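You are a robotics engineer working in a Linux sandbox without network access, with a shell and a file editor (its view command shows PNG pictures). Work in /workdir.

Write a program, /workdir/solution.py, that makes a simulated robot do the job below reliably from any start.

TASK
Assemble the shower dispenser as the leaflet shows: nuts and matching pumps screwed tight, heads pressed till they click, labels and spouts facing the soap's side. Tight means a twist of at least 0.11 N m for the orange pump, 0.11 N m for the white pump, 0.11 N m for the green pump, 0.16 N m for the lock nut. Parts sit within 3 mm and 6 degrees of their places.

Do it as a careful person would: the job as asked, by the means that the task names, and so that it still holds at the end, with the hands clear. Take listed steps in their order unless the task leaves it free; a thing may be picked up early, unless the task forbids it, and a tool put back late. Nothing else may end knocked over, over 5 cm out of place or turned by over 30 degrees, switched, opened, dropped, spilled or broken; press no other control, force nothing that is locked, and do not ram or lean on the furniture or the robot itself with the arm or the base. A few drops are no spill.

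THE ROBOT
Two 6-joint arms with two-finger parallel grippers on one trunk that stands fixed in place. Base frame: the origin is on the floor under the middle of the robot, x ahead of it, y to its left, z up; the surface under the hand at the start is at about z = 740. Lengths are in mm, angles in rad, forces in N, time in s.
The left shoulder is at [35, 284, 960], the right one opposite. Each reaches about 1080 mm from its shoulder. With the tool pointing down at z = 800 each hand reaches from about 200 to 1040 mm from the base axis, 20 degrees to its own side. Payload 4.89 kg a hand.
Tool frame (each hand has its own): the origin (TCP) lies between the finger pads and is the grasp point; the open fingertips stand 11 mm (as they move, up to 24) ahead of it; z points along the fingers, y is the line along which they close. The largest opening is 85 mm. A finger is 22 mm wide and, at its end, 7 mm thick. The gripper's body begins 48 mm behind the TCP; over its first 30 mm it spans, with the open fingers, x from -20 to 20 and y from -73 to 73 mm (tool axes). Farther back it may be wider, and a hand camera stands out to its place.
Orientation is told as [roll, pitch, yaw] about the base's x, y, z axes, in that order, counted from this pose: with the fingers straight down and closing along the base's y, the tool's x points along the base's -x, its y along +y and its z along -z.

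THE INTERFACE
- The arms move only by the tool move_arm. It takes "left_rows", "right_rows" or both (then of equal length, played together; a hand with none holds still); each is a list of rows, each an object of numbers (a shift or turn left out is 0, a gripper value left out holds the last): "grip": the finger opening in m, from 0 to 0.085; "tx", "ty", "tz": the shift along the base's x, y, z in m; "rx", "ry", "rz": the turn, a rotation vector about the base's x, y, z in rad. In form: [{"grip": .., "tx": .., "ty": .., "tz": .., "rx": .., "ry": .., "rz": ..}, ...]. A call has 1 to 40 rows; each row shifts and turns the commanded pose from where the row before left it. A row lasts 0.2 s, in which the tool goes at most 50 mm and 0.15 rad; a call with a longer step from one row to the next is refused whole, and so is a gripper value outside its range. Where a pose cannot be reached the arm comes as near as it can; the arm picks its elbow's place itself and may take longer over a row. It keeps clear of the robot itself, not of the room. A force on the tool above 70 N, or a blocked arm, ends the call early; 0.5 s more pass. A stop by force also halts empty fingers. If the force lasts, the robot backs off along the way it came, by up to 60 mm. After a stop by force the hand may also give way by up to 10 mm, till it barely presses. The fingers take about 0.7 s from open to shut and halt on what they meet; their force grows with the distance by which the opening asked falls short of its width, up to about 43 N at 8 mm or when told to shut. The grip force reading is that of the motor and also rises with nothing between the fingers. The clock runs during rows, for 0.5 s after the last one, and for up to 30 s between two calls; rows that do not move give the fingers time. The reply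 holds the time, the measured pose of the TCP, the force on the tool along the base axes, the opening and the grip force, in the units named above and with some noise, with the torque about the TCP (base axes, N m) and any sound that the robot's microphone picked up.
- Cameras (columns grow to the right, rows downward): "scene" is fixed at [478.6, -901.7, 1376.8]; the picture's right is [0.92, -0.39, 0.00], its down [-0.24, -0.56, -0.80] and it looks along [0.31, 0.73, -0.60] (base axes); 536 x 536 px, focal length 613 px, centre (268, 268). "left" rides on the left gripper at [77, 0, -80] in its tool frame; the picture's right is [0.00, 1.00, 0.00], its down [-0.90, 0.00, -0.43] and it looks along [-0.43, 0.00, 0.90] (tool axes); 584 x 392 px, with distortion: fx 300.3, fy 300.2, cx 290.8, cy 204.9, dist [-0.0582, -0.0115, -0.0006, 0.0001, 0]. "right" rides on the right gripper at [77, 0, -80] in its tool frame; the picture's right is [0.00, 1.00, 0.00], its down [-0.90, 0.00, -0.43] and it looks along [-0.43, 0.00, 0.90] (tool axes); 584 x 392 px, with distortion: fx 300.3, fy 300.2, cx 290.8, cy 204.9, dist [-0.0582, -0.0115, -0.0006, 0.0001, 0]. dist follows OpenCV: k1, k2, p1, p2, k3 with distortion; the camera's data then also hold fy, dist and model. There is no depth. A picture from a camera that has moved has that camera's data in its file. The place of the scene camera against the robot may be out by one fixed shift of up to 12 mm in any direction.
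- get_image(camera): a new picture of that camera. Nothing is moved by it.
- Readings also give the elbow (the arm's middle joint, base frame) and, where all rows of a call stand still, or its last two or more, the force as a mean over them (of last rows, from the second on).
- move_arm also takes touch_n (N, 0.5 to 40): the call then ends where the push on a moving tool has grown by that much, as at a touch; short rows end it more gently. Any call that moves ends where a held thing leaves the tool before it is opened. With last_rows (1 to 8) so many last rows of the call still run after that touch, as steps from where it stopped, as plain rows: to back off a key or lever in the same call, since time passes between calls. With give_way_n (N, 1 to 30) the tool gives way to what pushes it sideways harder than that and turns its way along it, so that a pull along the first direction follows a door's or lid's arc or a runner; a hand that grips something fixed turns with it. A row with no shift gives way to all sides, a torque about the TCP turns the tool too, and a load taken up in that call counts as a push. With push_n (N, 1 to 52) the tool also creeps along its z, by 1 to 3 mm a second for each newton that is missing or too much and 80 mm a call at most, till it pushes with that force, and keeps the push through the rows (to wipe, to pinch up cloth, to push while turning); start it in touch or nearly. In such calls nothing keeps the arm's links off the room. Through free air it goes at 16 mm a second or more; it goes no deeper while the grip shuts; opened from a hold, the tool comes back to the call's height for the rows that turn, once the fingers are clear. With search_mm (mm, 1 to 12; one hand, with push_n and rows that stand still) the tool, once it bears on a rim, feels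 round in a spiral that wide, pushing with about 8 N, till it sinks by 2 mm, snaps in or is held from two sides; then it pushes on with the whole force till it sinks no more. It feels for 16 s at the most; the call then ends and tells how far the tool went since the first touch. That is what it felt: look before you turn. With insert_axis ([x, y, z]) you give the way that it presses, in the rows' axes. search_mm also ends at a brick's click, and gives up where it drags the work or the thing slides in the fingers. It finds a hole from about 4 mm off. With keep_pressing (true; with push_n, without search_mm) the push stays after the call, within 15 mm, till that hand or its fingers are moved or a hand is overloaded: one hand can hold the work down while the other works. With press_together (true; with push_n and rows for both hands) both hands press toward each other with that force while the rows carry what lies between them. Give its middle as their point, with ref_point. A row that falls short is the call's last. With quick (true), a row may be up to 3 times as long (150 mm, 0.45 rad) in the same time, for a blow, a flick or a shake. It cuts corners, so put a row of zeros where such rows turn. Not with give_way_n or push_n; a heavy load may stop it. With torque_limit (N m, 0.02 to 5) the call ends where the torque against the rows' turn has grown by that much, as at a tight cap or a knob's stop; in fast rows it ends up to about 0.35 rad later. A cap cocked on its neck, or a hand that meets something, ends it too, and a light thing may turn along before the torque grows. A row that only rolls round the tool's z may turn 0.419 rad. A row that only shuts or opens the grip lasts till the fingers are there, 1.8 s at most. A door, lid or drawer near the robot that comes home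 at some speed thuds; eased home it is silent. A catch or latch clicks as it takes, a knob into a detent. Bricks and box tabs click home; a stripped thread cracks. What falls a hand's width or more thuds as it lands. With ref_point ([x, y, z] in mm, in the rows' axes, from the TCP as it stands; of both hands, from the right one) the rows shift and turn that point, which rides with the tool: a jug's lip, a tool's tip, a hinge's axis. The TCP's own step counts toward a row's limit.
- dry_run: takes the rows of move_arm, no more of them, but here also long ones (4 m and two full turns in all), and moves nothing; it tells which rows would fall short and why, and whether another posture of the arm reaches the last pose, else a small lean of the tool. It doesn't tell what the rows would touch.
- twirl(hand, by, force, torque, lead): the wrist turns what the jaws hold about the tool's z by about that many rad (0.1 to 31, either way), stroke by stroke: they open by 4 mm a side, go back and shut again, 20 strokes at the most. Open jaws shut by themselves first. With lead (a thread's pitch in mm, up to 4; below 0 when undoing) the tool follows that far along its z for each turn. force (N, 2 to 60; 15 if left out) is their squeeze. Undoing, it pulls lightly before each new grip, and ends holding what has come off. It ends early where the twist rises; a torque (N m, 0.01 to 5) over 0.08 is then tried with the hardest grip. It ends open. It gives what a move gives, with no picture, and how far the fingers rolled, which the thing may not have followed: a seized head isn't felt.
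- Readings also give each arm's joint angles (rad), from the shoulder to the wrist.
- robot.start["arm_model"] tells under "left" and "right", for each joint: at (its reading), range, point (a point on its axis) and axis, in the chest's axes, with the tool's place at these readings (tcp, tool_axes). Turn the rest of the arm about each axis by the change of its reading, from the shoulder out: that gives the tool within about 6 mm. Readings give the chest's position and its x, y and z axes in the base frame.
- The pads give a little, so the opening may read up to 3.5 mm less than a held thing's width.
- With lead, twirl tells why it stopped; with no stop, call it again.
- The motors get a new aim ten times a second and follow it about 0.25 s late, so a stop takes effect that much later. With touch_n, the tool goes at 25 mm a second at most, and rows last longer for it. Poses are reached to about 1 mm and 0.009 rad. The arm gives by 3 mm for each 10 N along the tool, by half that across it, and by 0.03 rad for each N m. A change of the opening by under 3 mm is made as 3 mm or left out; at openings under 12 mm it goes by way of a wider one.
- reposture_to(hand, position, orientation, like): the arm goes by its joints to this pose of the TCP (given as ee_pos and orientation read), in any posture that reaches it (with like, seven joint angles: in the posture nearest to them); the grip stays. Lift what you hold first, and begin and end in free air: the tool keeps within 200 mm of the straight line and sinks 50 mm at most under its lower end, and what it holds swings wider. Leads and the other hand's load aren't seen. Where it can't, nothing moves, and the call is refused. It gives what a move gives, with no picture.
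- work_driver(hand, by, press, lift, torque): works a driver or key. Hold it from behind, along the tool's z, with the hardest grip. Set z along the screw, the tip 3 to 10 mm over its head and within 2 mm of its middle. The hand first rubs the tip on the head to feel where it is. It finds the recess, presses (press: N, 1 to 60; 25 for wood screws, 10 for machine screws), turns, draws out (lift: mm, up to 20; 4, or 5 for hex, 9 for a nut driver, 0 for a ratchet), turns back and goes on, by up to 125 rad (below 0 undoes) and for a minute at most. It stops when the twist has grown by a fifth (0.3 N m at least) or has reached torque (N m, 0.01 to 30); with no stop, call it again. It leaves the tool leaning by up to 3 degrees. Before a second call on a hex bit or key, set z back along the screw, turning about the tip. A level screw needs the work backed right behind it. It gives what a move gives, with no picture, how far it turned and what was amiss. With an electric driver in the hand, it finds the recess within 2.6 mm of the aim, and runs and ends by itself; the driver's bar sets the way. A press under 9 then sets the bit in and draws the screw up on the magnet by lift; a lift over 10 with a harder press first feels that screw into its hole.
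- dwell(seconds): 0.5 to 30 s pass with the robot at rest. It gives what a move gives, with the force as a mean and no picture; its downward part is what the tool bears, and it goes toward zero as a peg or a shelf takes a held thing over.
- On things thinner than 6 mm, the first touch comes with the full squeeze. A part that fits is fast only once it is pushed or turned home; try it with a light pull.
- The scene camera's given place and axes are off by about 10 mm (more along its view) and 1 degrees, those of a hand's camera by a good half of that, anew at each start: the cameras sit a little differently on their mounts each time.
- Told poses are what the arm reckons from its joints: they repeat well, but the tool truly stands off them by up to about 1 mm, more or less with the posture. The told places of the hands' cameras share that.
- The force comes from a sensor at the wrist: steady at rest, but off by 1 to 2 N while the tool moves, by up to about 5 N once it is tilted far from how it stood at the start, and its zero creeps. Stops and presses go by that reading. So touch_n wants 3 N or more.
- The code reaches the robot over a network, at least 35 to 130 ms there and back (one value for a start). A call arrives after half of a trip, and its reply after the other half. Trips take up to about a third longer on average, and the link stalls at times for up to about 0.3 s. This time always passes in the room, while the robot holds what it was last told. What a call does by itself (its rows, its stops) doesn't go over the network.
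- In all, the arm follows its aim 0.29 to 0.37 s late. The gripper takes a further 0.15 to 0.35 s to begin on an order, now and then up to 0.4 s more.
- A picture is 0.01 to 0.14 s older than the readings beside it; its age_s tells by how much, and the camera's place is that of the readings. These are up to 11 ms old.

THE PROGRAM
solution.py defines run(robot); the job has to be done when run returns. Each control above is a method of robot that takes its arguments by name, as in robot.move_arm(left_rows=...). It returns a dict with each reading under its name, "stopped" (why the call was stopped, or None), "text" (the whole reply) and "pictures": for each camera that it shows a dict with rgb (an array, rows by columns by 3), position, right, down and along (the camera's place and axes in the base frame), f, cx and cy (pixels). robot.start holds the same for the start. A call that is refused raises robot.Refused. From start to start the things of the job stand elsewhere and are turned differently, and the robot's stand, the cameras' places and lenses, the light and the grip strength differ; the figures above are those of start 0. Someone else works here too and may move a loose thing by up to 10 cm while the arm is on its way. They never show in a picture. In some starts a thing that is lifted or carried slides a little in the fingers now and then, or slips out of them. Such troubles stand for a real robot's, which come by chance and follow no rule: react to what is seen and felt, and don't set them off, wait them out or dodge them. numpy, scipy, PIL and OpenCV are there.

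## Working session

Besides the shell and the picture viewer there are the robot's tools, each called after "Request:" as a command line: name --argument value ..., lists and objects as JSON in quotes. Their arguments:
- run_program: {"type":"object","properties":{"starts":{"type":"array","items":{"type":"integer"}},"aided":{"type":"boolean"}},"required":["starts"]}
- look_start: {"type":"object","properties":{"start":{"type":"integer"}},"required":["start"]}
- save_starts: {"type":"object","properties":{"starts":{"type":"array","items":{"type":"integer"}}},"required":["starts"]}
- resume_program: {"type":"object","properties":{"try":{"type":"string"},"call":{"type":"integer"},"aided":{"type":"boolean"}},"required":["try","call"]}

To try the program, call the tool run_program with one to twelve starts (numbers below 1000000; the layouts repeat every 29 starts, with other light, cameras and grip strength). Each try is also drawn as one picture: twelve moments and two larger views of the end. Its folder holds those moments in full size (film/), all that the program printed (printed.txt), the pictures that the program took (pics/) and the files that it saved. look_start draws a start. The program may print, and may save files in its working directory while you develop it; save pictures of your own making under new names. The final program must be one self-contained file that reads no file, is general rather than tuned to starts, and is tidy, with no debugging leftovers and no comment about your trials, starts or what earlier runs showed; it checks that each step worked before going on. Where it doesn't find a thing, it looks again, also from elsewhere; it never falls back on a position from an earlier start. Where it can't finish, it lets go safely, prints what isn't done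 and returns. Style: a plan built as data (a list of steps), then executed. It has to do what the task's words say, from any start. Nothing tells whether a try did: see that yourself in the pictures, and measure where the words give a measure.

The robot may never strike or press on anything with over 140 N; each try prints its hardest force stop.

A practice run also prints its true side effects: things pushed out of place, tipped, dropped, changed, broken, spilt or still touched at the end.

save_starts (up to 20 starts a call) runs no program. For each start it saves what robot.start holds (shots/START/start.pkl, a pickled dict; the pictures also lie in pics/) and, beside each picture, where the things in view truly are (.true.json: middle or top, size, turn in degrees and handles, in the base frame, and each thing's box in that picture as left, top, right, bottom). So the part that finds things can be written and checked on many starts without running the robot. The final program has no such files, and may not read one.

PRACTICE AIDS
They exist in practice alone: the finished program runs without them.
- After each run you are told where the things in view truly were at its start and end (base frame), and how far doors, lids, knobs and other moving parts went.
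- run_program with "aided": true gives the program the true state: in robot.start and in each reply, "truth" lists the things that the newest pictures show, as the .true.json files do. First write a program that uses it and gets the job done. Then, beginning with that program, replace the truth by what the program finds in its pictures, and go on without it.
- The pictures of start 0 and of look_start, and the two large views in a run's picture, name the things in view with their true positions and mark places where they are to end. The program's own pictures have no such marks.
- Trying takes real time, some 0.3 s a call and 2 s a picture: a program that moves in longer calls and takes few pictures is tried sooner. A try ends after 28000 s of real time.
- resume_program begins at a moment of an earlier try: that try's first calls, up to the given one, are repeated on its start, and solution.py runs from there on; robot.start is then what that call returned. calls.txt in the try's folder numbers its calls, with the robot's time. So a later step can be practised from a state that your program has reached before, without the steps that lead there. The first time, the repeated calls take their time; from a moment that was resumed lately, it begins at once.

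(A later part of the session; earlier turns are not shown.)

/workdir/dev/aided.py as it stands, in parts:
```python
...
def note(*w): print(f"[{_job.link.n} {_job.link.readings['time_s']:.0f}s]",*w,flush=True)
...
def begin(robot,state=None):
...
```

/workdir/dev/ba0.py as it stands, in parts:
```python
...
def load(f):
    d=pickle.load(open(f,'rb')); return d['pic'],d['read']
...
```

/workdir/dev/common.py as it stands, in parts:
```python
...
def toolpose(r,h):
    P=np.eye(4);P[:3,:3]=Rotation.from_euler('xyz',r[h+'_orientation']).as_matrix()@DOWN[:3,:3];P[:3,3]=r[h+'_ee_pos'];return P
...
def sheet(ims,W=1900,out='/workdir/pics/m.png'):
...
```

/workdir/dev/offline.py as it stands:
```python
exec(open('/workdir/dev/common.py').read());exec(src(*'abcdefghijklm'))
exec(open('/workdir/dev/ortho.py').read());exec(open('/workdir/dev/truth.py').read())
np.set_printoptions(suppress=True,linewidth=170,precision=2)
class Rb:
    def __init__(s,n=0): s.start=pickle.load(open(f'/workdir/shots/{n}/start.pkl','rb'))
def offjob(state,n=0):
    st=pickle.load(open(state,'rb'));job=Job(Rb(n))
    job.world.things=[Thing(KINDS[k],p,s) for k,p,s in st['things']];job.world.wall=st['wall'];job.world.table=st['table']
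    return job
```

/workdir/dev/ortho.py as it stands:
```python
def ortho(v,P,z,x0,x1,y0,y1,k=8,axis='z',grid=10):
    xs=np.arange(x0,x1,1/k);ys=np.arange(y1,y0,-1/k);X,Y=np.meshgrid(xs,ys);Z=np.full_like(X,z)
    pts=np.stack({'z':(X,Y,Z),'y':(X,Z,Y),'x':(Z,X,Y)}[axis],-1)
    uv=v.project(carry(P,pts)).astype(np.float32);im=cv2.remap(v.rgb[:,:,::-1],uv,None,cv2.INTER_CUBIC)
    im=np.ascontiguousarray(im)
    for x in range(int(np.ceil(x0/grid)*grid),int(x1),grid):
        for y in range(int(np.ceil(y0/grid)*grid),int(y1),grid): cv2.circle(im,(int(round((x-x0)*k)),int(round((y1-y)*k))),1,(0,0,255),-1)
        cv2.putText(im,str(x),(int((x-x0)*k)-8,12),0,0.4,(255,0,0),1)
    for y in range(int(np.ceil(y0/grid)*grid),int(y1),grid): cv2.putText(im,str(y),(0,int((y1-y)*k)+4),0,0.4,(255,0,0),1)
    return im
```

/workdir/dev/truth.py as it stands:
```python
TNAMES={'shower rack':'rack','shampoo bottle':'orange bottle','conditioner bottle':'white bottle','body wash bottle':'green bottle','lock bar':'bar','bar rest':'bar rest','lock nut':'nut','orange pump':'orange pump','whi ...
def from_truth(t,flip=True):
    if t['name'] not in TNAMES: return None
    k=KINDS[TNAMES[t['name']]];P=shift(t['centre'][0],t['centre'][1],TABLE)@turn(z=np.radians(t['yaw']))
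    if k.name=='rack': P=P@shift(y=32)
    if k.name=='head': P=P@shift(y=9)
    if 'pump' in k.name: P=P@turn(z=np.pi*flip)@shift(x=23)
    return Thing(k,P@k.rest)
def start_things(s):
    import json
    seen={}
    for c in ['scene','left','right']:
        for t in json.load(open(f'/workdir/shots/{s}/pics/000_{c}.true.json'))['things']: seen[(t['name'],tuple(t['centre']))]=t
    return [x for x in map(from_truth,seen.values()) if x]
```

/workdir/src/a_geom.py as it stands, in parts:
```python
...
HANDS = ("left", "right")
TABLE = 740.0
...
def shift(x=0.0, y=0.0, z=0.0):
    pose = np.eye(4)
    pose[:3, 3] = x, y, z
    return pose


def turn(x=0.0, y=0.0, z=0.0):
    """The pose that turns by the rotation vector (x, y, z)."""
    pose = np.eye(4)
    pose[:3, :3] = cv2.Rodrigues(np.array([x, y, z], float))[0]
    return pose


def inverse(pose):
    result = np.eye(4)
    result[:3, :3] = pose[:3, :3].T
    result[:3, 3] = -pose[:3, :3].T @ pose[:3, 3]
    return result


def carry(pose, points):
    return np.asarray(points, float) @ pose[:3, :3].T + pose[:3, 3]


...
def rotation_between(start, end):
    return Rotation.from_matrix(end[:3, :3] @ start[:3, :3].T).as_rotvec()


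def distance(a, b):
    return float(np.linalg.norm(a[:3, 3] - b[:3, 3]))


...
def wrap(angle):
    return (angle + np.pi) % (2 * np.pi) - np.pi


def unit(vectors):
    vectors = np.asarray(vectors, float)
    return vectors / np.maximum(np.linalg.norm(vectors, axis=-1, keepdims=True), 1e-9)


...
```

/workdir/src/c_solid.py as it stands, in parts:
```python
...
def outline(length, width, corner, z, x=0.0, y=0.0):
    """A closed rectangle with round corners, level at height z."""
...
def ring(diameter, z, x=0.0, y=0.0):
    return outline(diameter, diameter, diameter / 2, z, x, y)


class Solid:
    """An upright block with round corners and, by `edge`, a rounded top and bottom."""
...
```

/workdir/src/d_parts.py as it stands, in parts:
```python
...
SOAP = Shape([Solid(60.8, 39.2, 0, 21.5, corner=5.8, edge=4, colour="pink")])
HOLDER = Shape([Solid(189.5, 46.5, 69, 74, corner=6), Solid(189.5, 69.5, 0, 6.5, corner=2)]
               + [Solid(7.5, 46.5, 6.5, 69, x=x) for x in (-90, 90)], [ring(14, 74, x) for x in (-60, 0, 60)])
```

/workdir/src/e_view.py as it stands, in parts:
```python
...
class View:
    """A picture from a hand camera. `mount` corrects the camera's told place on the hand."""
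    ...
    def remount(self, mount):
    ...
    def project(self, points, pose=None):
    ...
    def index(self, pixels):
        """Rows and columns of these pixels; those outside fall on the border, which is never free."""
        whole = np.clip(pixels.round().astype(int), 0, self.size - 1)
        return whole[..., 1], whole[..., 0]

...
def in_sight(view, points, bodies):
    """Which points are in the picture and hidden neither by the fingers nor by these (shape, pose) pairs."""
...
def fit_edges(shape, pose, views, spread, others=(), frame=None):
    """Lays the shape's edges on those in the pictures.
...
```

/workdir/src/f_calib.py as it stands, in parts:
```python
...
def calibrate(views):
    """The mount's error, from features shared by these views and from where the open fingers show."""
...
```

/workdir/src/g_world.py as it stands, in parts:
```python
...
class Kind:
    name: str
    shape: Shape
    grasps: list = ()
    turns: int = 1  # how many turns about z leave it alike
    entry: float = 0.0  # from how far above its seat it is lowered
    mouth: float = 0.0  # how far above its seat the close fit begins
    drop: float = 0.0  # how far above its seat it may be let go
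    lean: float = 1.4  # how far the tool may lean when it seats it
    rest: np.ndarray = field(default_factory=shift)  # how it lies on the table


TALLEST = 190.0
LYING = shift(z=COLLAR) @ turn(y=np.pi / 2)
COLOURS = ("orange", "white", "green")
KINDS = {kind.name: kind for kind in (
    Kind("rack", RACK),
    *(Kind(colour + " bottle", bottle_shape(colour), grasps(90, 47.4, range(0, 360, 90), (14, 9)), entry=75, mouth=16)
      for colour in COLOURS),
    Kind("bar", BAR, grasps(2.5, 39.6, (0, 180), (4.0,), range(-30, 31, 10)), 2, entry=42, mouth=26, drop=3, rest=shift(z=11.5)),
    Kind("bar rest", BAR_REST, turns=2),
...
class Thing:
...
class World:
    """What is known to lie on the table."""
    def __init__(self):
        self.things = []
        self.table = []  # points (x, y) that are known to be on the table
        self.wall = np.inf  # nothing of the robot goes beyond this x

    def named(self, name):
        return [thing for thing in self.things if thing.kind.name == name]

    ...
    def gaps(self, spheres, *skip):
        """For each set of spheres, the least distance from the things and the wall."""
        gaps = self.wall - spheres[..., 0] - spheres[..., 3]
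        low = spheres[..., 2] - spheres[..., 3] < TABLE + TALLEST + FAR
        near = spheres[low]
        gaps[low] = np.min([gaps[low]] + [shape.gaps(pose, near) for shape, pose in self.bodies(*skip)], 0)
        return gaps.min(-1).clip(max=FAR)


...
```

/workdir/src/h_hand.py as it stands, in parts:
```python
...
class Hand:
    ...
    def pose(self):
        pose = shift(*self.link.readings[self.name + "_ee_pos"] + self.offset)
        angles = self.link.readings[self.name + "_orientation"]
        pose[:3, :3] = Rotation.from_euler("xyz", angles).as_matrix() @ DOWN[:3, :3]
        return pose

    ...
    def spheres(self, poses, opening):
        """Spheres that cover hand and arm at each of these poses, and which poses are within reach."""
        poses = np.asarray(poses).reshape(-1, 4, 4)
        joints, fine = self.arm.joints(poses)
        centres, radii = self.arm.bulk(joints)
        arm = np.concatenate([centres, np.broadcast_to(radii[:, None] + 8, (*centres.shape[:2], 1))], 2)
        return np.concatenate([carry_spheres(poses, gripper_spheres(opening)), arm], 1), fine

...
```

```bash
cd /workdir && export OMP_NUM_THREADS=1 OPENBLAS_NUM_THREADS=1 && cat runs/018_*/printed.txt; cat >> dev/offline.py <<'E'
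def survey_data(run):
    d=pickle.load(open(run+'/data.pkl','rb'));V=[]
    cache=run+'/mounts.pkl';M=pickle.load(open(cache,'rb')) if os.path.exists(cache) else {}
    for h in HANDS:
        ss=[s for s in d['store'] if s['hand']==h];vs=[]
        for s in ss:
            if 'read' in s: vs.append(View(s['pic'],toolpose(s['read'],h),s['read'][h+'_gripper_width'],np.eye(4)))
            else: vs.append(View({**s['pic'],'rgb':cv2.imdecode(s['pic']['rgb'],1)},s['tool'],s['opening'],np.eye(4)))
        if 'read' in ss[0]: vs=vs[:8]
        if h not in M: M[h]=calibrate(vs)
        for v in vs: v.remount(M[h]);v.hand=h
        V+=vs
    pickle.dump(M,open(cache,'wb'))
    T=d['things'];return V,list(T.values() if isinstance(T,dict) else T)
def R(x): return glob.glob(f'/workdir/runs/{x}*')[0]
def lv(run,n):
    d=pickle.load(open(f'{run}/v{int(n):04d}.pkl','rb'));v=View(d['pic'],d['tool'],d['opening'],d['mount'],d.get('offset',0.0));v.d=d
    v.items=[(KINDS[k].shape,d['tool']@d['held'][1] if h else p) for k,p,h in d['things']];v.names=[k for k,p,h in d['things']]
    return v
E
cat > /tmp/t.py <<'E'
exec(open('/workdir/dev/offline.py').read())
ims=[]
for r in ('018_start65','018_start75','018_start72'):
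    V,T=survey_data(R(r))
    X,Y=np.meshgrid(np.arange(1300,520,-1.5),np.arange(620,-820,-1.5),indexing='ij');pts=np.stack([X,Y,X*0+745],-1)
    st=[]
    for v in V:
        uv=v.project(pts);ix=v.index(uv);im=v.rgb[ix].astype(np.float32);im[~v.free[ix]]=np.nan;st.append(im)
    ims.append(np.nan_to_num(np.nanmedian(st,0))[:,:,::-1].astype(np.uint8))
    if r.endswith('72'): ims.append(np.hstack([v.rgb[::-1,::-1,::-1] for v in (V[13],V[14])])[:,:940])
sheet(ims,1920)
E
python /tmp/t.py 2>/dev/null
```

```text
(no output)
```

View /workdir/pics/m.png

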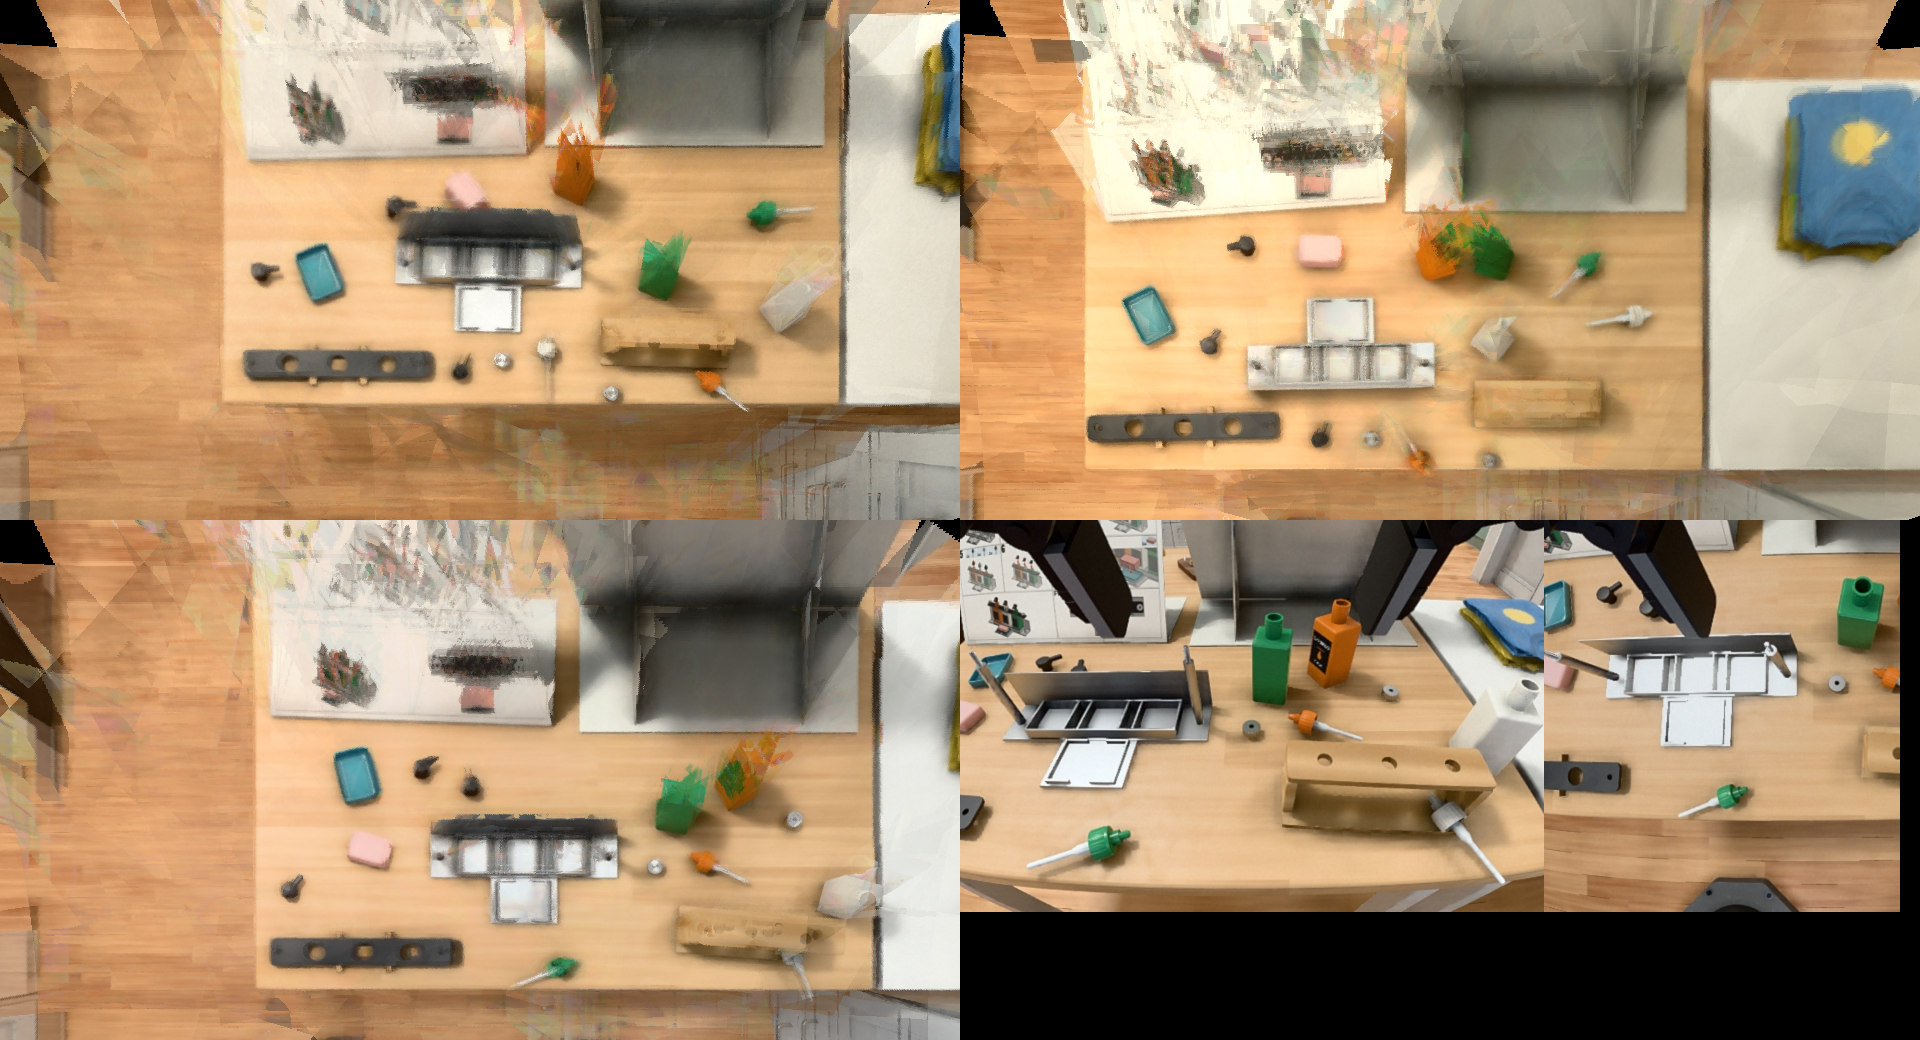

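```bash
cd /workdir && export OMP_NUM_THREADS=1 OPENBLAS_NUM_THREADS=1 && cat > /tmp/t.py <<'E'
exec(open('/workdir/dev/offline.py').read())
ims=[cv2.imread(f'shots/{s}/pics/000_scene.png')[:400] for s in (0,7,14,17,21,3)]
sheet(ims,1610)
import json
for s in (0,7,14,17,21,3): print(s,json.load(open(f'shots/{s}/pics/000_scene.json'))['position'])
E
python /tmp/t.py 2>&1 | tail
```

```text
0 [478.6, -901.7, 1376.8]
7 [504.9, -843.3, 1459.5]
14 [450.2, -900.8, 1513.1]
17 [564.9, 749.4, 1358.3]
21 [568.0, 740.5, 1438.7]
3 [429.3, 112.6, 1788.8]
```

View /workdir/pics/m.png

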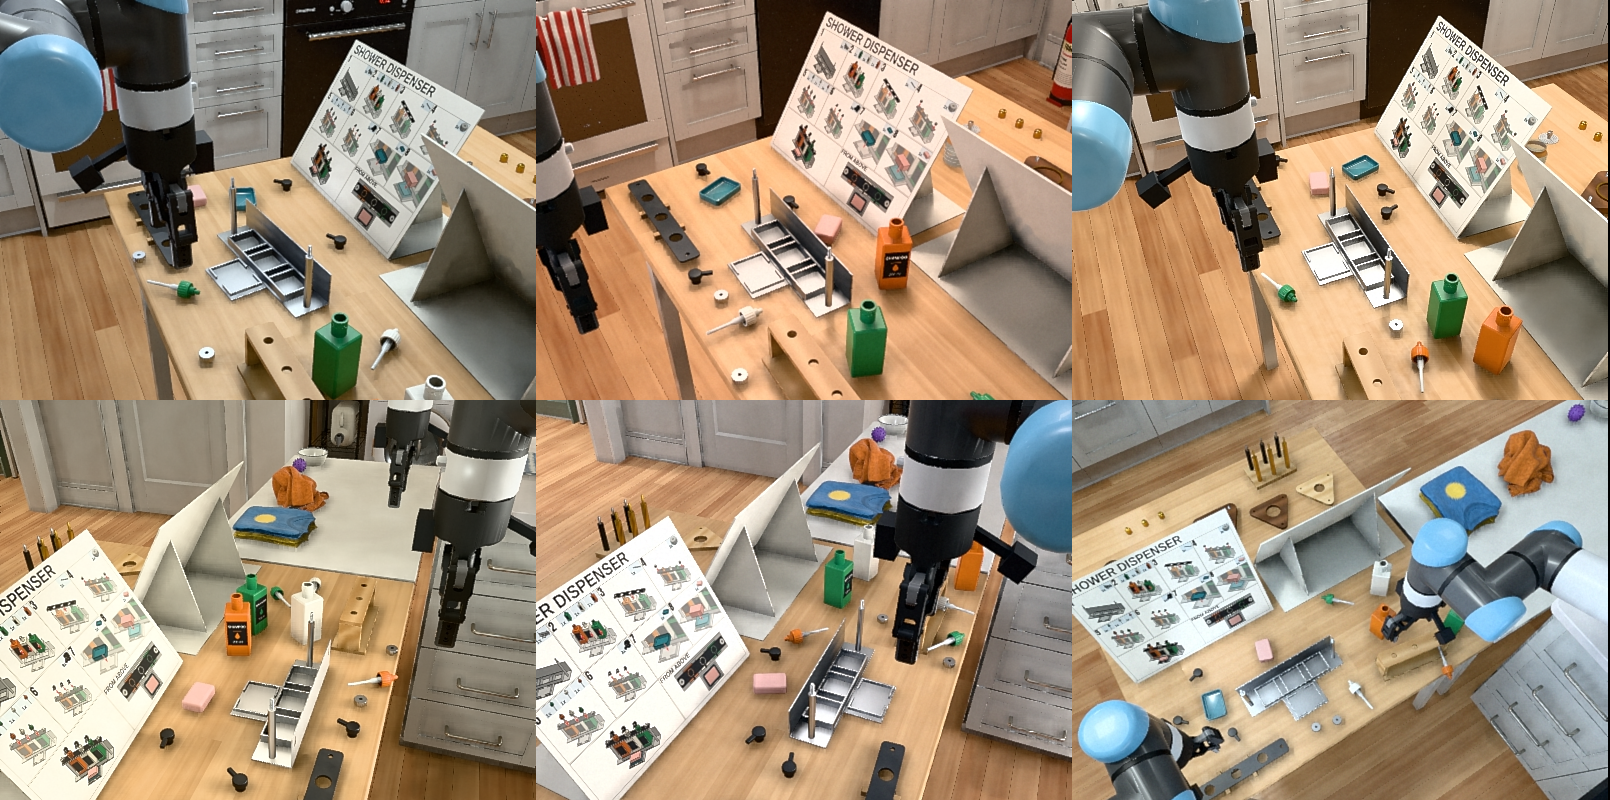

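```bash
cd /workdir && export OMP_NUM_THREADS=1 OPENBLAS_NUM_THREADS=1 && cat > /tmp/t.py <<'E'
import json,numpy as np
def ray(s,u,v):
    c=json.load(open(f'shots/{s}/pics/000_scene.json'));g=lambda k:np.array(c[k])
    return g('position'),g('right')*(u-c['cx'])/c['f']+g('down')*(v-c['cy'])/c['f']+g('along')
def hit(s,u,v,ax,val):
    o,d=ray(s,u,v);return (o+d*(val-o[ax])/d[ax]).round()
for s,b,t,foot in((0,(380,276),(422,134),None),(7,(913-536,248),(941-536,116),None),(14,(1461-1072,281),(1513-1072,139),None)):
    p=hit(s,*b,2,742);print(s,'base',p,'top',hit(s,*t,1,p[1]))
for s,b,t in((0,(386,256),(485,110)),(7,(871-536,236),(959-536,91))):
    p=hit(s,*b,2,742);print(s,'leaflet foot',p,'top',hit(s,*t,1,p[1]))
p=hit(17,204,256,2,742);print(p,hit(17,157,127,1,p[1]),hit(17,188,653-400,2,742))
E
python /tmp/t.py
```

```text
0 base [ 972. -224.  742.] top [1011. -224.  993.]
7 base [1108. -221.  742.] top [1125. -221.  995.]
14 base [ 927. -307.  742.] top [ 966. -307. 1033.]
0 leaflet foot [1011. -179.  742.] top [1162. -179.  987.]
7 leaflet foot [1065. -156.  742.] top [1221. -156.  983.]
[950. -15. 742.] [1017.  -15.  998.] [984. -15. 742.]
```

```bash
cd /workdir && export OMP_NUM_THREADS=1 OPENBLAS_NUM_THREADS=1 && cat > /tmp/t.py <<'E'
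exec(open('/workdir/dev/offline.py').read())
import collections
S=collections.defaultdict(list)
for r in ('018_start65','018_start75','018_start72','007_start29','007_start30','007_start31','007_start36'):
    V,T=survey_data(R(r));th=[t for t in map(from_truth,T) if t and 'pump' not in t.kind.name];B=[(t.kind.shape,t.pose) for t in th]
    rk=[t for t in th if t.kind.name=='rack'][0].pose[:3,3]
    X,Y=np.meshgrid(np.arange(rk[0]-170,rk[0]+130,10),np.arange(rk[1]-480,rk[1]+360,10));tp=np.stack([X,Y,X*0+740],-1).reshape(-1,3)
    for h in HANDS:
        tm=[]
        for v in [v for v in V if v.hand==h]:
            ix=v.index(v.project(tp));c=v.smooth[ix][v.free[ix]];m=np.median(c,0);tm.append(m)
            S['table'].append(np.log(c[::5]+8)-np.log(m+8))
            for t in th:
                n=t.kind.name
                pts={'nut':ring(14,14),'head':ring(10,21),'bar':outline(250,32,0,5)[:4],'dish':np.vstack([outline(40,20,5,3),outline(71,51,7,16)]),'soap':outline(40,20,5,21.5),'holder':outline(150,30,5,74),'rack':np.vstack([outline(50,30,10,5.6,y=-66),outline(30,30,10,5.6)])}.get(n)
                if 'bottle' in n: pts=np.vstack([outline(36,36,5,100.1),outline(47.6,47.6,5,92)])
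                if pts is None: continue
                p=carry(t.pose,pts);p=p[in_sight(v,p,B)]
                if len(p): S[n].append(np.log(v.smooth[v.index(v.project(p))]+8)-np.log(m+8))
        tm=np.array(tm);print(r,h,tm.mean(0).round(),tm[:,1].min().round(),tm[:,1].max().round(),np.log(tm[:,0]/tm[:,1]).round(2)[:6],np.log(tm[:,2]/tm[:,1]).round(2)[:6])
im=np.full((700,1400,3),255,np.uint8)
col={'table':(150,200,230),'nut':(255,0,0),'head':(0,0,0),'bar':(80,80,80),'dish':(200,200,0),'soap':(200,100,255),'holder':(0,80,140),'rack':(255,150,150),'orange bottle':(0,120,255),'white bottle':(0,0,255),'green bottle':(0,160,0)}
for n in col:
    a=np.vstack(S[n]);u,w,l=a[:,0]-a[:,1],a[:,2]-a[:,1],a.mean(1)
    print(n,len(a),[np.percentile(q,(2,15,50,85,98)).round(2) for q in (u,w,l)])
    for i in np.random.default_rng(0).permutation(len(a))[:2500]:
        cv2.circle(im,(int(400+u[i]*250),int(350-w[i]*250)),1,col[n],-1);cv2.circle(im,(int(1250+l[i]*250),int(350-(w[i]-u[i])*250)),1,col[n],-1)
cv2.imwrite('pics/m.png',im)
E
python /tmp/t.py 2>&1 | tail -30
```

```text
018_start65 left [224. 183. 134.] 162.0 206.0 [0.16 0.21 0.2  0.2  0.22 0.17] [-0.26 -0.34 -0.29 -0.31 -0.32 -0.3 ]
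018_start65 right [215. 173. 122.] 157.0 201.0 [0.21 0.22 0.23 0.22 0.22 0.22] [-0.35 -0.35 -0.37 -0.35 -0.35 -0.35]
018_start75 left [247. 198. 136.] 178.0 214.0 [0.21 0.17 0.23 0.23 0.21 0.23] [-0.38 -0.37 -0.36 -0.38 -0.38 -0.38]
018_start75 right [198. 161. 112.] 144.0 170.0 [0.2  0.22 0.22 0.2  0.21 0.21] [-0.35 -0.36 -0.39 -0.38 -0.38 -0.38]
018_start72 left [232. 183. 134.] 160.0 202.0 [0.25 0.23 0.24 0.2  0.23 0.25] [-0.32 -0.3  -0.28 -0.28 -0.31 -0.34]
018_start72 right [211. 174. 131.] 161.0 184.0 [0.2  0.2  0.2  0.19 0.19 0.19] [-0.28 -0.29 -0.32 -0.3  -0.28 -0.28]
007_start29 left [170. 144. 109.] 135.0 160.0 [0.17 0.17 0.16 0.16 0.16 0.18] [-0.3  -0.29 -0.29 -0.27 -0.28 -0.27]
007_start29 right [155. 129.  93.] 121.0 136.0 [0.17 0.19 0.18 0.19 0.2  0.19] [-0.3  -0.33 -0.32 -0.33 -0.31 -0.34]
007_start30 left [212. 173. 131.] 134.0 189.0 [0.21 0.2  0.19 0.21 0.2  0.22] [-0.32 -0.3  -0.29 -0.28 -0.28 -0.28]
007_start30 right [182. 151. 112.] 134.0 163.0 [0.18 0.2  0.18 0.19 0.2  0.18] [-0.29 -0.33 -0.29 -0.3  -0.3  -0.28]
007_start31 left [195. 168. 130.] 151.0 189.0 [0.15 0.16 0.15 0.14 0.16 0.16] [-0.26 -0.26 -0.26 -0.23 -0.26 -0.28]
007_start31 right [162. 138. 105.] 133.0 153.0 [0.16 0.17 0.16 0.16 0.16 0.15] [-0.28 -0.3  -0.27 -0.28 -0.27 -0.27]
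007_start36 left [215. 181. 140.] 156.0 203.0 [0.14 0.17 0.18 0.16 0.17 0.18] [-0.23 -0.25 -0.26 -0.25 -0.27 -0.27]
007_start36 right [197. 164. 123.] 153.0 171.0 [0.17 0.19 0.18 0.18 0.17 0.18] [-0.28 -0.31 -0.29 -0.28 -0.27 -0.28]
table 39701 [array([-0.85, -0.19, -0.  ,  0.04,  0.12]), array([-0.38, -0.07, -0.  ,  0.25,  0.33]), array([-1.25, -0.53, -0.  ,  0.15,  0.37])]
nut 4423 [array([-0.24, -0.22, -0.19, -0.16, -0.1 ]), array([0.15, 0.23, 0.27, 0.31, 0.34]), array([-0.41, -0.17,  0.24,  0.42,  0.52])]
head 6379 [array([-0.24, -0.2 , -0.16, -0.11, -0.03]), array([0.09, 0.2 , 0.24, 0.27, 0.3 ]), array([-1.33, -1.12, -0.84, -0.49, -0.23])]
bar 271 [array([-0.26, -0.22, -0.18, -0.14, -0.07]), array([0.12, 0.21, 0.25, 0.29, 0.33]), array([-1.19, -1.  , -0.72, -0.4 , -0.12])]
dish 2036 [array([-0.86, -0.63, -0.42, -0.21, -0.11]), array([0.09, 0.17, 0.26, 0.32, 0.36]), array([-0.59, -0.34, -0.19, -0.04,  0.09])]
soap 2329 [array([-0.14, -0.08, -0.01,  0.03,  0.05]), array([0.18, 0.22, 0.24, 0.26, 0.28]), array([0.13, 0.17, 0.24, 0.31, 0.38])]
holder 1699 [array([-0.02, -0.  ,  0.02,  0.05,  0.07]), array([-0.17, -0.11, -0.05, -0.  ,  0.05]), array([-0.17, -0.08,  0.02,  0.11,  0.19])]
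rack 5247 [array([-0.25, -0.22, -0.2 , -0.17, -0.13]), array([0.2 , 0.24, 0.28, 0.31, 0.35]), array([-0.36, -0.06,  0.3 ,  0.44,  0.64])]
orange bottle 2244 [array([0.07, 0.24, 0.35, 0.41, 0.44]), array([-1.53, -1.07, -0.6 , -0.19,  0.05]), array([-1.01, -0.68, -0.4 , -0.17,  0.08])]
white bottle 2052 [array([-0.24, -0.2 , -0.18, -0.13, -0.06]), array([0.1 , 0.18, 0.23, 0.26, 0.3 ]), array([-0.03,  0.15,  0.3 ,  0.4 ,  0.48])]
green bottle 2600 [array([-1.54, -1.33, -1.03, -0.5 , -0.2 ]), array([-0.4 , -0.25, -0.15, -0.07,  0.11]), array([-1.04, -0.76, -0.58, -0.32, -0.04])]
```

View /workdir/pics/m.png

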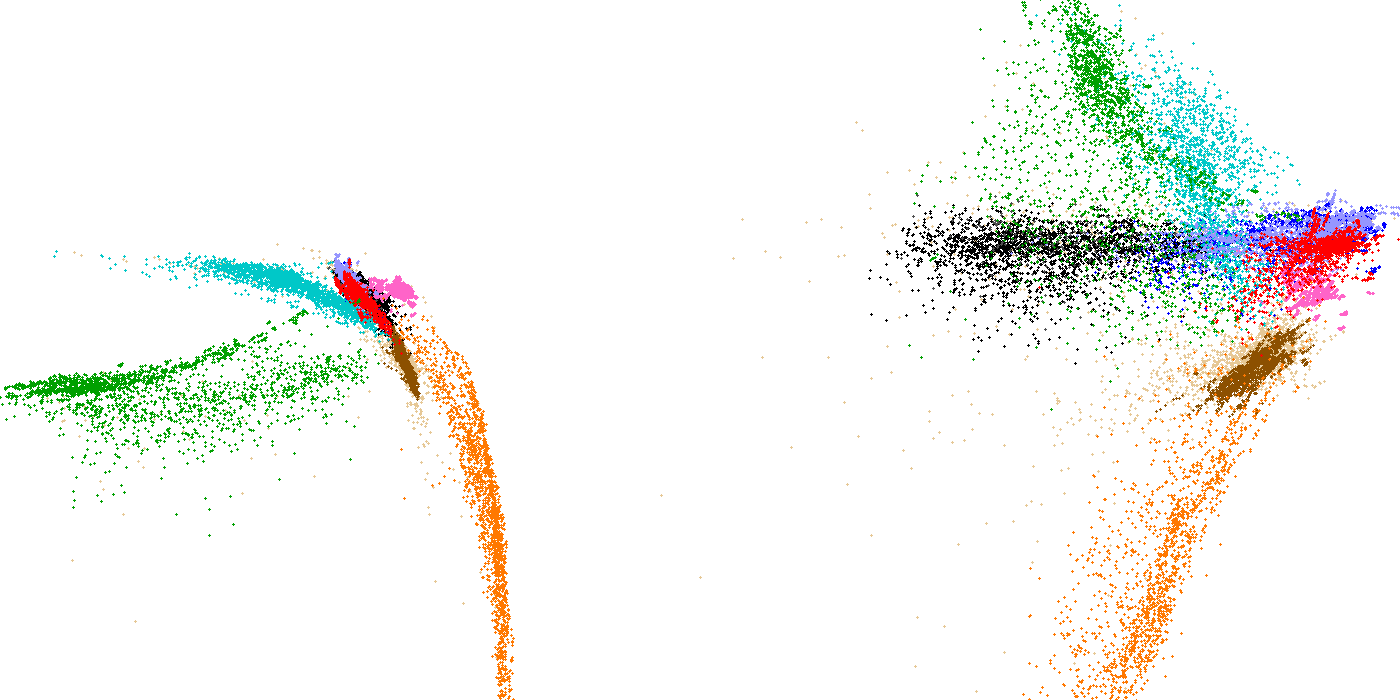

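```bash
cd /workdir && export OMP_NUM_THREADS=1 OPENBLAS_NUM_THREADS=1 && git init -q 2>/dev/null; cat > src/g_z_find.py <<'E'


# ---------------------------------------------------------------- finding things

CELL = 2.5
WORK_AREA = ((540, 1220), (-800, 560))


def ramp(values, low, high):
    return np.clip((values - low) / (high - low), 0, 1)


def plane(area, height=0.0, cell=CELL):
    x, y = np.meshgrid(*(np.arange(low, high + cell / 2, cell) for low, high in area), indexing="ij")
    return np.stack([x, y, np.full_like(x, TABLE + height)], -1)


def table_colour(views):
    points = plane(((700, 950), (-500, 300)), cell=10)
    return np.median(np.vstack([view.smooth[at][view.free[at]] for view in views
                                for at in [view.index(view.project(points))]]), 0)


def tints(pixels, wood):
    """How well these pixels match each named colour, judged against the colour of the table."""
    light = np.log((pixels + 8) / (wood + 8))
    red, blue = light[..., 0] - light[..., 1] + 0.19, light[..., 2] - light[..., 1] - 0.27
    level, pale = light.mean(-1), ramp(blue, -0.19, -0.1)
    pink, teal = pale * ramp(red + 0.7 * blue, 0.04, 0.1), pale * ramp(-red, 0.05, 0.13)
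    grey = pale * (1 - pink) * (1 - teal)
    return {"orange": ramp(red, 0.29, 0.41), "green": (1 - pale) * ramp(-red, 0.05, 0.17), "pink": pink, "teal": teal,
            "steel": grey, "white": grey * ramp(level, -0.5, -0.15), "black": pale * ramp(-level, 0.2, 0.55)}


def creases(view):
    """Where the brightness changes sharply."""
    light = np.log(view.smooth.mean(2) + 20)
    return ramp(np.hypot(*np.gradient(light)), 0.01, 0.06)


class Finder:
    """Finds things on the table in a set of views. What is known already is masked out."""

    def __init__(self, views, world, area=WORK_AREA):
        self.views, self.world, self.area = views, world, area
        self.maps = [{name: (255 * values).astype(np.uint8)
                      for name, values in {**tints(view.smooth, view.wood), "wood": creases(view)}.items()}
                     for view in views]
        self.unexplained = [view.free.astype(np.uint8) for view in views]
        for thing in world.things:
            self.mask(thing)

    def mask(self, thing):
        for view, unexplained in zip(self.views, self.unexplained):
            for solid in thing.kind.shape.solids:
                hull = cv2.convexHull(view.project(carry(thing.pose, solid.points)).round().astype(np.int32))
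                cv2.fillConvexPoly(unexplained, hull, 0)
                cv2.polylines(unexplained, [hull], True, 0, 3)

    def votes(self, height, colours):
        """For each cell of a level plane, the share of the views in which it has each of these colours."""
        points = plane(self.area, height).astype(np.float32)
        total, count = np.zeros((len(colours), *points.shape[:2]), np.float32), 0.02
        for view, maps, unexplained in zip(self.views, self.maps, self.unexplained):
            at = view.index(view.project(points, view.pose.astype(np.float32)))
            weight = unexplained[at] * (300 / np.linalg.norm(points - view.eye, axis=-1)) ** 3
            total += [weight * maps[colour][at] / 255 for colour in colours]
            count = count + weight
        return dict(zip(colours, (total / count).astype(np.float32)))

    def guesses(self, kind, rest, number):
        """The poses at which the colours best match a thing that lies so, and how well."""
        solids = [solid for solid in kind.shape.solids if solid.colour]
        parts = sorted({(7 * round(carry(rest, solid.middle)[2] / 7), solid.colour) for solid in solids})
        votes = {height: self.votes(height, [c for h, c in parts if h == height]) for height in dict(parts)}
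        radius = CELL * (np.linalg.norm(carry(rest, kind.shape.spheres[:, :3])[:, :2], axis=1).max() // CELL + 5)
        span = 2 * np.pi / (kind.turns if rest[2, 2] > 0.9 else 1)
        yaws = np.linspace(0, span, int(span * radius / 12) + 1, endpoint=False)
        scores = 0
        for height, colour in parts:
            layers = []
            for yaw in yaws:
                local = carry(inverse(shift(z=TABLE) @ turn(z=yaw) @ rest), plane([(-radius, radius)] * 2, height))
                gap = np.min([solid.gap(local) for solid in solids if solid.colour == colour], 0)
                clear = np.min([solid.gap(local) for solid in kind.shape.solids], 0) > 3
                inside = abs(gap) < 2.5 if colour == "wood" else gap < 0.5
                around = clear & (gap < 11)
                kernel = inside / max(inside.sum(), 1) - around / max(around.sum(), 1)
                layers.append(cv2.filter2D(votes[height][colour], -1, kernel.astype(np.float32)))
            scores = scores + np.array(layers) / len(parts)
        points = plane(self.area)
        best = np.where(points[..., 0] < self.world.wall_at(points[..., 1]) - 10, scores.max(0), 0)
        found = []
        for _ in range(number):
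            cell = np.unravel_index(best.argmax(), best.shape)
            found.append((best[cell], shift(*points[cell]) @ turn(z=yaws[scores[:, cell[0], cell[1]].argmax()]) @ rest))
            best[np.linalg.norm(points - points[cell], axis=-1) < 15] = 0
        return found

    def nearest(self, point, number=4):
        """The views that show the point largest."""
        bodies = self.world.bodies()
        views = [view for view in self.views if in_sight(view, np.array([point]), bodies)[0]]
        return sorted(views, key=lambda view: np.linalg.norm(view.eye - point))[:number]

    def find(self, kind, rests):
        """Adds the best match to the world and returns it, if it is good enough."""
        guesses = [guess for rest in rests for guess in self.guesses(kind, rest, 3)]
        matches = []
        for score, pose in guesses:
            if score > max(0.1, 0.6 * max(score for score, _ in guesses)):
                views = self.nearest(carry(pose, kind.shape.middle))
                pose, share = kind.fit(pose, views, 5.0, self.world.bodies())
                matches.append((share + score / 2, share, pose))
                note("  guess", kind.name, pose[:3, 3].round(), round(score, 2), round(share, 2), len(views))
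        if not matches or max(matches, key=lambda match: match[0])[1] < 0.45:
            return None
        thing = Thing(kind, max(matches, key=lambda match: match[0])[2])
        self.world.things.append(thing)
        self.mask(thing)
        return thing

    def wall(self):
        """For each y, the x at which the stands at the back of the table begin."""
        grey = self.votes(0, ["steel"])["steel"] > 0.4
        grey = cv2.morphologyEx(grey.astype(np.uint8), cv2.MORPH_CLOSE, np.ones((3, 3), np.uint8))
        large = cv2.morphologyEx(grey, cv2.MORPH_OPEN, np.ones((30, 64), np.uint8))
        points = plane(self.area)
        behind = points[..., 0] > self.world.named("rack")[0].pose[0, 3] + 90
        front = np.where(behind & (large > 0), points[..., 0], np.inf).min(0)
        stands = np.isfinite(front) & (front > points[..., 0][behind].min())
        ys = points[0, :, 1]
        if not stands.any():
            return ys, np.full(len(ys), self.area[0][1])
        return ys, ndimage.minimum_filter1d(np.interp(ys, ys[stands], front[stands]), 33)


def label_evidence(thing, views, bodies):
    """For each side of a bottle, how much its middle differs from its upper rim; nan where no view shows it."""
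    spots = np.array([(x, -24.3, z) for z in (92, 70, 60, 50, 40, 30) for x in (-13, -10, 10, 13)])
    evidence = np.full(4, np.nan)
    for side in range(4):
        pose = thing.pose @ turn(z=side * np.pi / 2)
        points, differences = carry(pose, spots), []
        for view in views:
            seen = in_sight(view, points, bodies)
            if unit(view.eye - points[0]) @ -pose[:3, 1] > 0.25 and seen[:4].sum() > 1 and seen[4:].sum() > 7:
                light = np.log(view.smooth[view.index(view.project(points))] + 15)
                differences.append((np.median(light[:4][seen[:4]], 0) - np.median(light[4:][seen[4:]], 0)).max())
        if differences:
            evidence[side] = np.median(differences)
    return evidence
E
python - <<'E'
s=open('src/g_world.py').read()
s=s.replace('''    rest: np.ndarray = field(default_factory=shift)  # how it lies on the table
''','''    rest: np.ndarray = field(default_factory=shift)  # how it lies on the table

    def fit(self, pose, views, reach, others):
        """The pose on the table, up to about `reach` from this one, that fits the views best, and how well."""
        radius = np.linalg.norm(self.shape.high - self.shape.low) / 2
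        return fit_edges(self.shape, pose, views, (reach, reach, 0, 0, 0, reach / radius), others)
''')
s=s.replace('''        self.wall = np.inf  # nothing of the robot goes beyond this x
''','''        self.wall = (0.0,), (2000.0,)  # for some y, the x at which the stands at the back begin

    def wall_at(self, y):
        return np.interp(y, *self.wall)
''')
s=s.replace('''        gaps = self.wall - spheres[..., 0] - spheres[..., 3]
''','''        recess = np.clip(0.15 * (spheres[..., 2] - TABLE), 0, 35)
        gaps = self.wall_at(spheres[..., 1]) + recess - spheres[..., 0] - spheres[..., 3]
''')
open('src/g_world.py','w').write(s)
s=open('src/d_parts.py').read()
s=s.replace('Solid(189.5, 46.5, 69, 74, corner=6), Solid(189.5, 69.5, 0, 6.5, corner=2)]','Solid(189.5, 46.5, 69, 74, corner=6, colour="wood"), Solid(189.5, 69.5, 0, 6.5, corner=2, colour="wood")]')
open('src/d_parts.py','w').write(s)
E
cat > dev/tfind.py <<'E'
exec(open('/workdir/dev/offline.py').read())
if os.environ.get('V'): note=print
ims=[]
for r in sys.argv[1:]:
    t0=time.time();V,T=survey_data(R(r));W=World()
    for h in HANDS:
        vs=[v for v in V if v.hand==h];w=table_colour(vs)
        for v in vs: v.wood=w
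    F=Finder(V,W);out=[]
    for n in ['rack','orange bottle','white bottle','green bottle','bar','dish','soap','holder','head','head','head','orange pump','green pump','white pump','nut','nut']:
        k=KINDS[n];t=F.find(k,[k.rest])
        if t is None: out.append(n+' MISSING');continue
        if n=='rack': W.wall=F.wall()
        if 'bottle' in n:
            e=label_evidence(t,V,W.bodies(t));out.append(str(e))
            t.pose=t.pose@turn(z=np.pi/2*np.argmax(np.nan_to_num(e,nan=0.5)))
        c=[x for q in T for f in (0,1) for x in [from_truth(q,f)] if x and x.kind is k]
        g=min(c,key=lambda x:distance(x.pose,t.pose));a=np.linalg.norm(rotation_between(g.pose,t.pose));a=abs(wrap(a*k.turns))/k.turns if 'pump' not in n else a
        if distance(g.pose,t.pose)>3 or (a>0.06 and n!='nut'): out.append(f'{n} off {distance(g.pose,t.pose):.1f} {a:.2f}')
    print(r,f'{time.time()-t0:.0f}s',out,W.wall_at([-600,-400,-200,0,200]),flush=True)
E
V=1 python dev/tfind.py 018_start72 2>&1 | tail -50
```

```text
  guess rack [ 795. -165.  740.] 0.64 0.82 4
  guess rack [ 795. -165.  740.] 0.49 0.82 4
  guess rack [ 795. -165.  740.] 0.47 0.82 4
  guess orange bottle [ 895. -484.  740.] 0.35 0.47 4
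  guess orange bottle [695. 528. 740.] 0.31 0.3 1
  guess orange bottle [ 878. -489.  740.] 0.26 0.35 4
  guess white bottle [ 715. -637.  740.] 0.31 0.37 3
  guess white bottle [ 742. -624.  740.] 0.29 0.28 4
  guess white bottle [ 727. -617.  740.] 0.27 0.37 4
  guess green bottle [ 856. -390.  740.] 0.36 0.9 4
  guess green bottle [ 860. -408.  740.] 0.31 0.31 4
  guess green bottle [ 856. -387.  740.] 0.27 0.39 4
  guess bar [654.  75. 752.] 0.68 0.91 4
  guess bar [654.  75. 752.] 0.6 0.91 4
  guess bar [654.  98. 752.] 0.59 0.54 4
  guess dish [915.  86. 740.] 0.92 0.7 4
  guess dish [915.  86. 740.] 0.59 0.7 4
  guess dish [923.  88. 740.] 0.56 0.49 4
  guess soap [805.  67. 740.] 0.88 0.87 4
  guess holder [ 588. -750.  740.] 0.21 0.19 2
  guess holder [ 577. -777.  740.] 0.2 0.33 2
  guess holder [ 599. -738.  740.] 0.19 0.19 3
  guess head [744. 186. 740.] 0.58 0.97 4
  guess head [922. -12. 740.] 0.56 0.91 4
  guess head [895. -86. 740.] 0.53 0.88 4
  guess head [922. -12. 740.] 0.56 0.91 4
  guess head [895. -86. 740.] 0.53 0.88 4
  guess head [ 576. -763.  740.] 0.35 0.49 2
  guess head [895. -86. 740.] 0.53 0.88 4
  guess head [ 576. -763.  740.] 0.35 0.49 2
  guess orange pump [ 786. -434.  754.] 0.82 0.94 4
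  guess green pump [ 630. -218.  754.] 0.78 0.88 4
  guess green pump [ 630. -218.  754.] 0.49 0.89 4
  guess white pump [ 980. -557.  754.] 0.45 0.54 4
  guess white pump [1003.  145.  754.] 0.44 0.61 4
  guess white pump [ 981. -358.  754.] 0.43 0.58 4
  guess nut [ 847. -566.  740.] 0.82 1.0 4
  guess nut [ 779. -362.  740.] 0.81 1.0 4
  guess nut [ 779. -362.  740.] 0.81 1.0 4
018_start72 16s ['[ nan  nan 1.19 0.42]', 'orange bottle off 2.9 0.51', 'white bottle MISSING', '[ nan 0.04 0.06 0.07]', 'holder MISSING', 'white pump off 789.4 2.75'] [ 992.5  992.5 1005.  1005.  1052.5]
```

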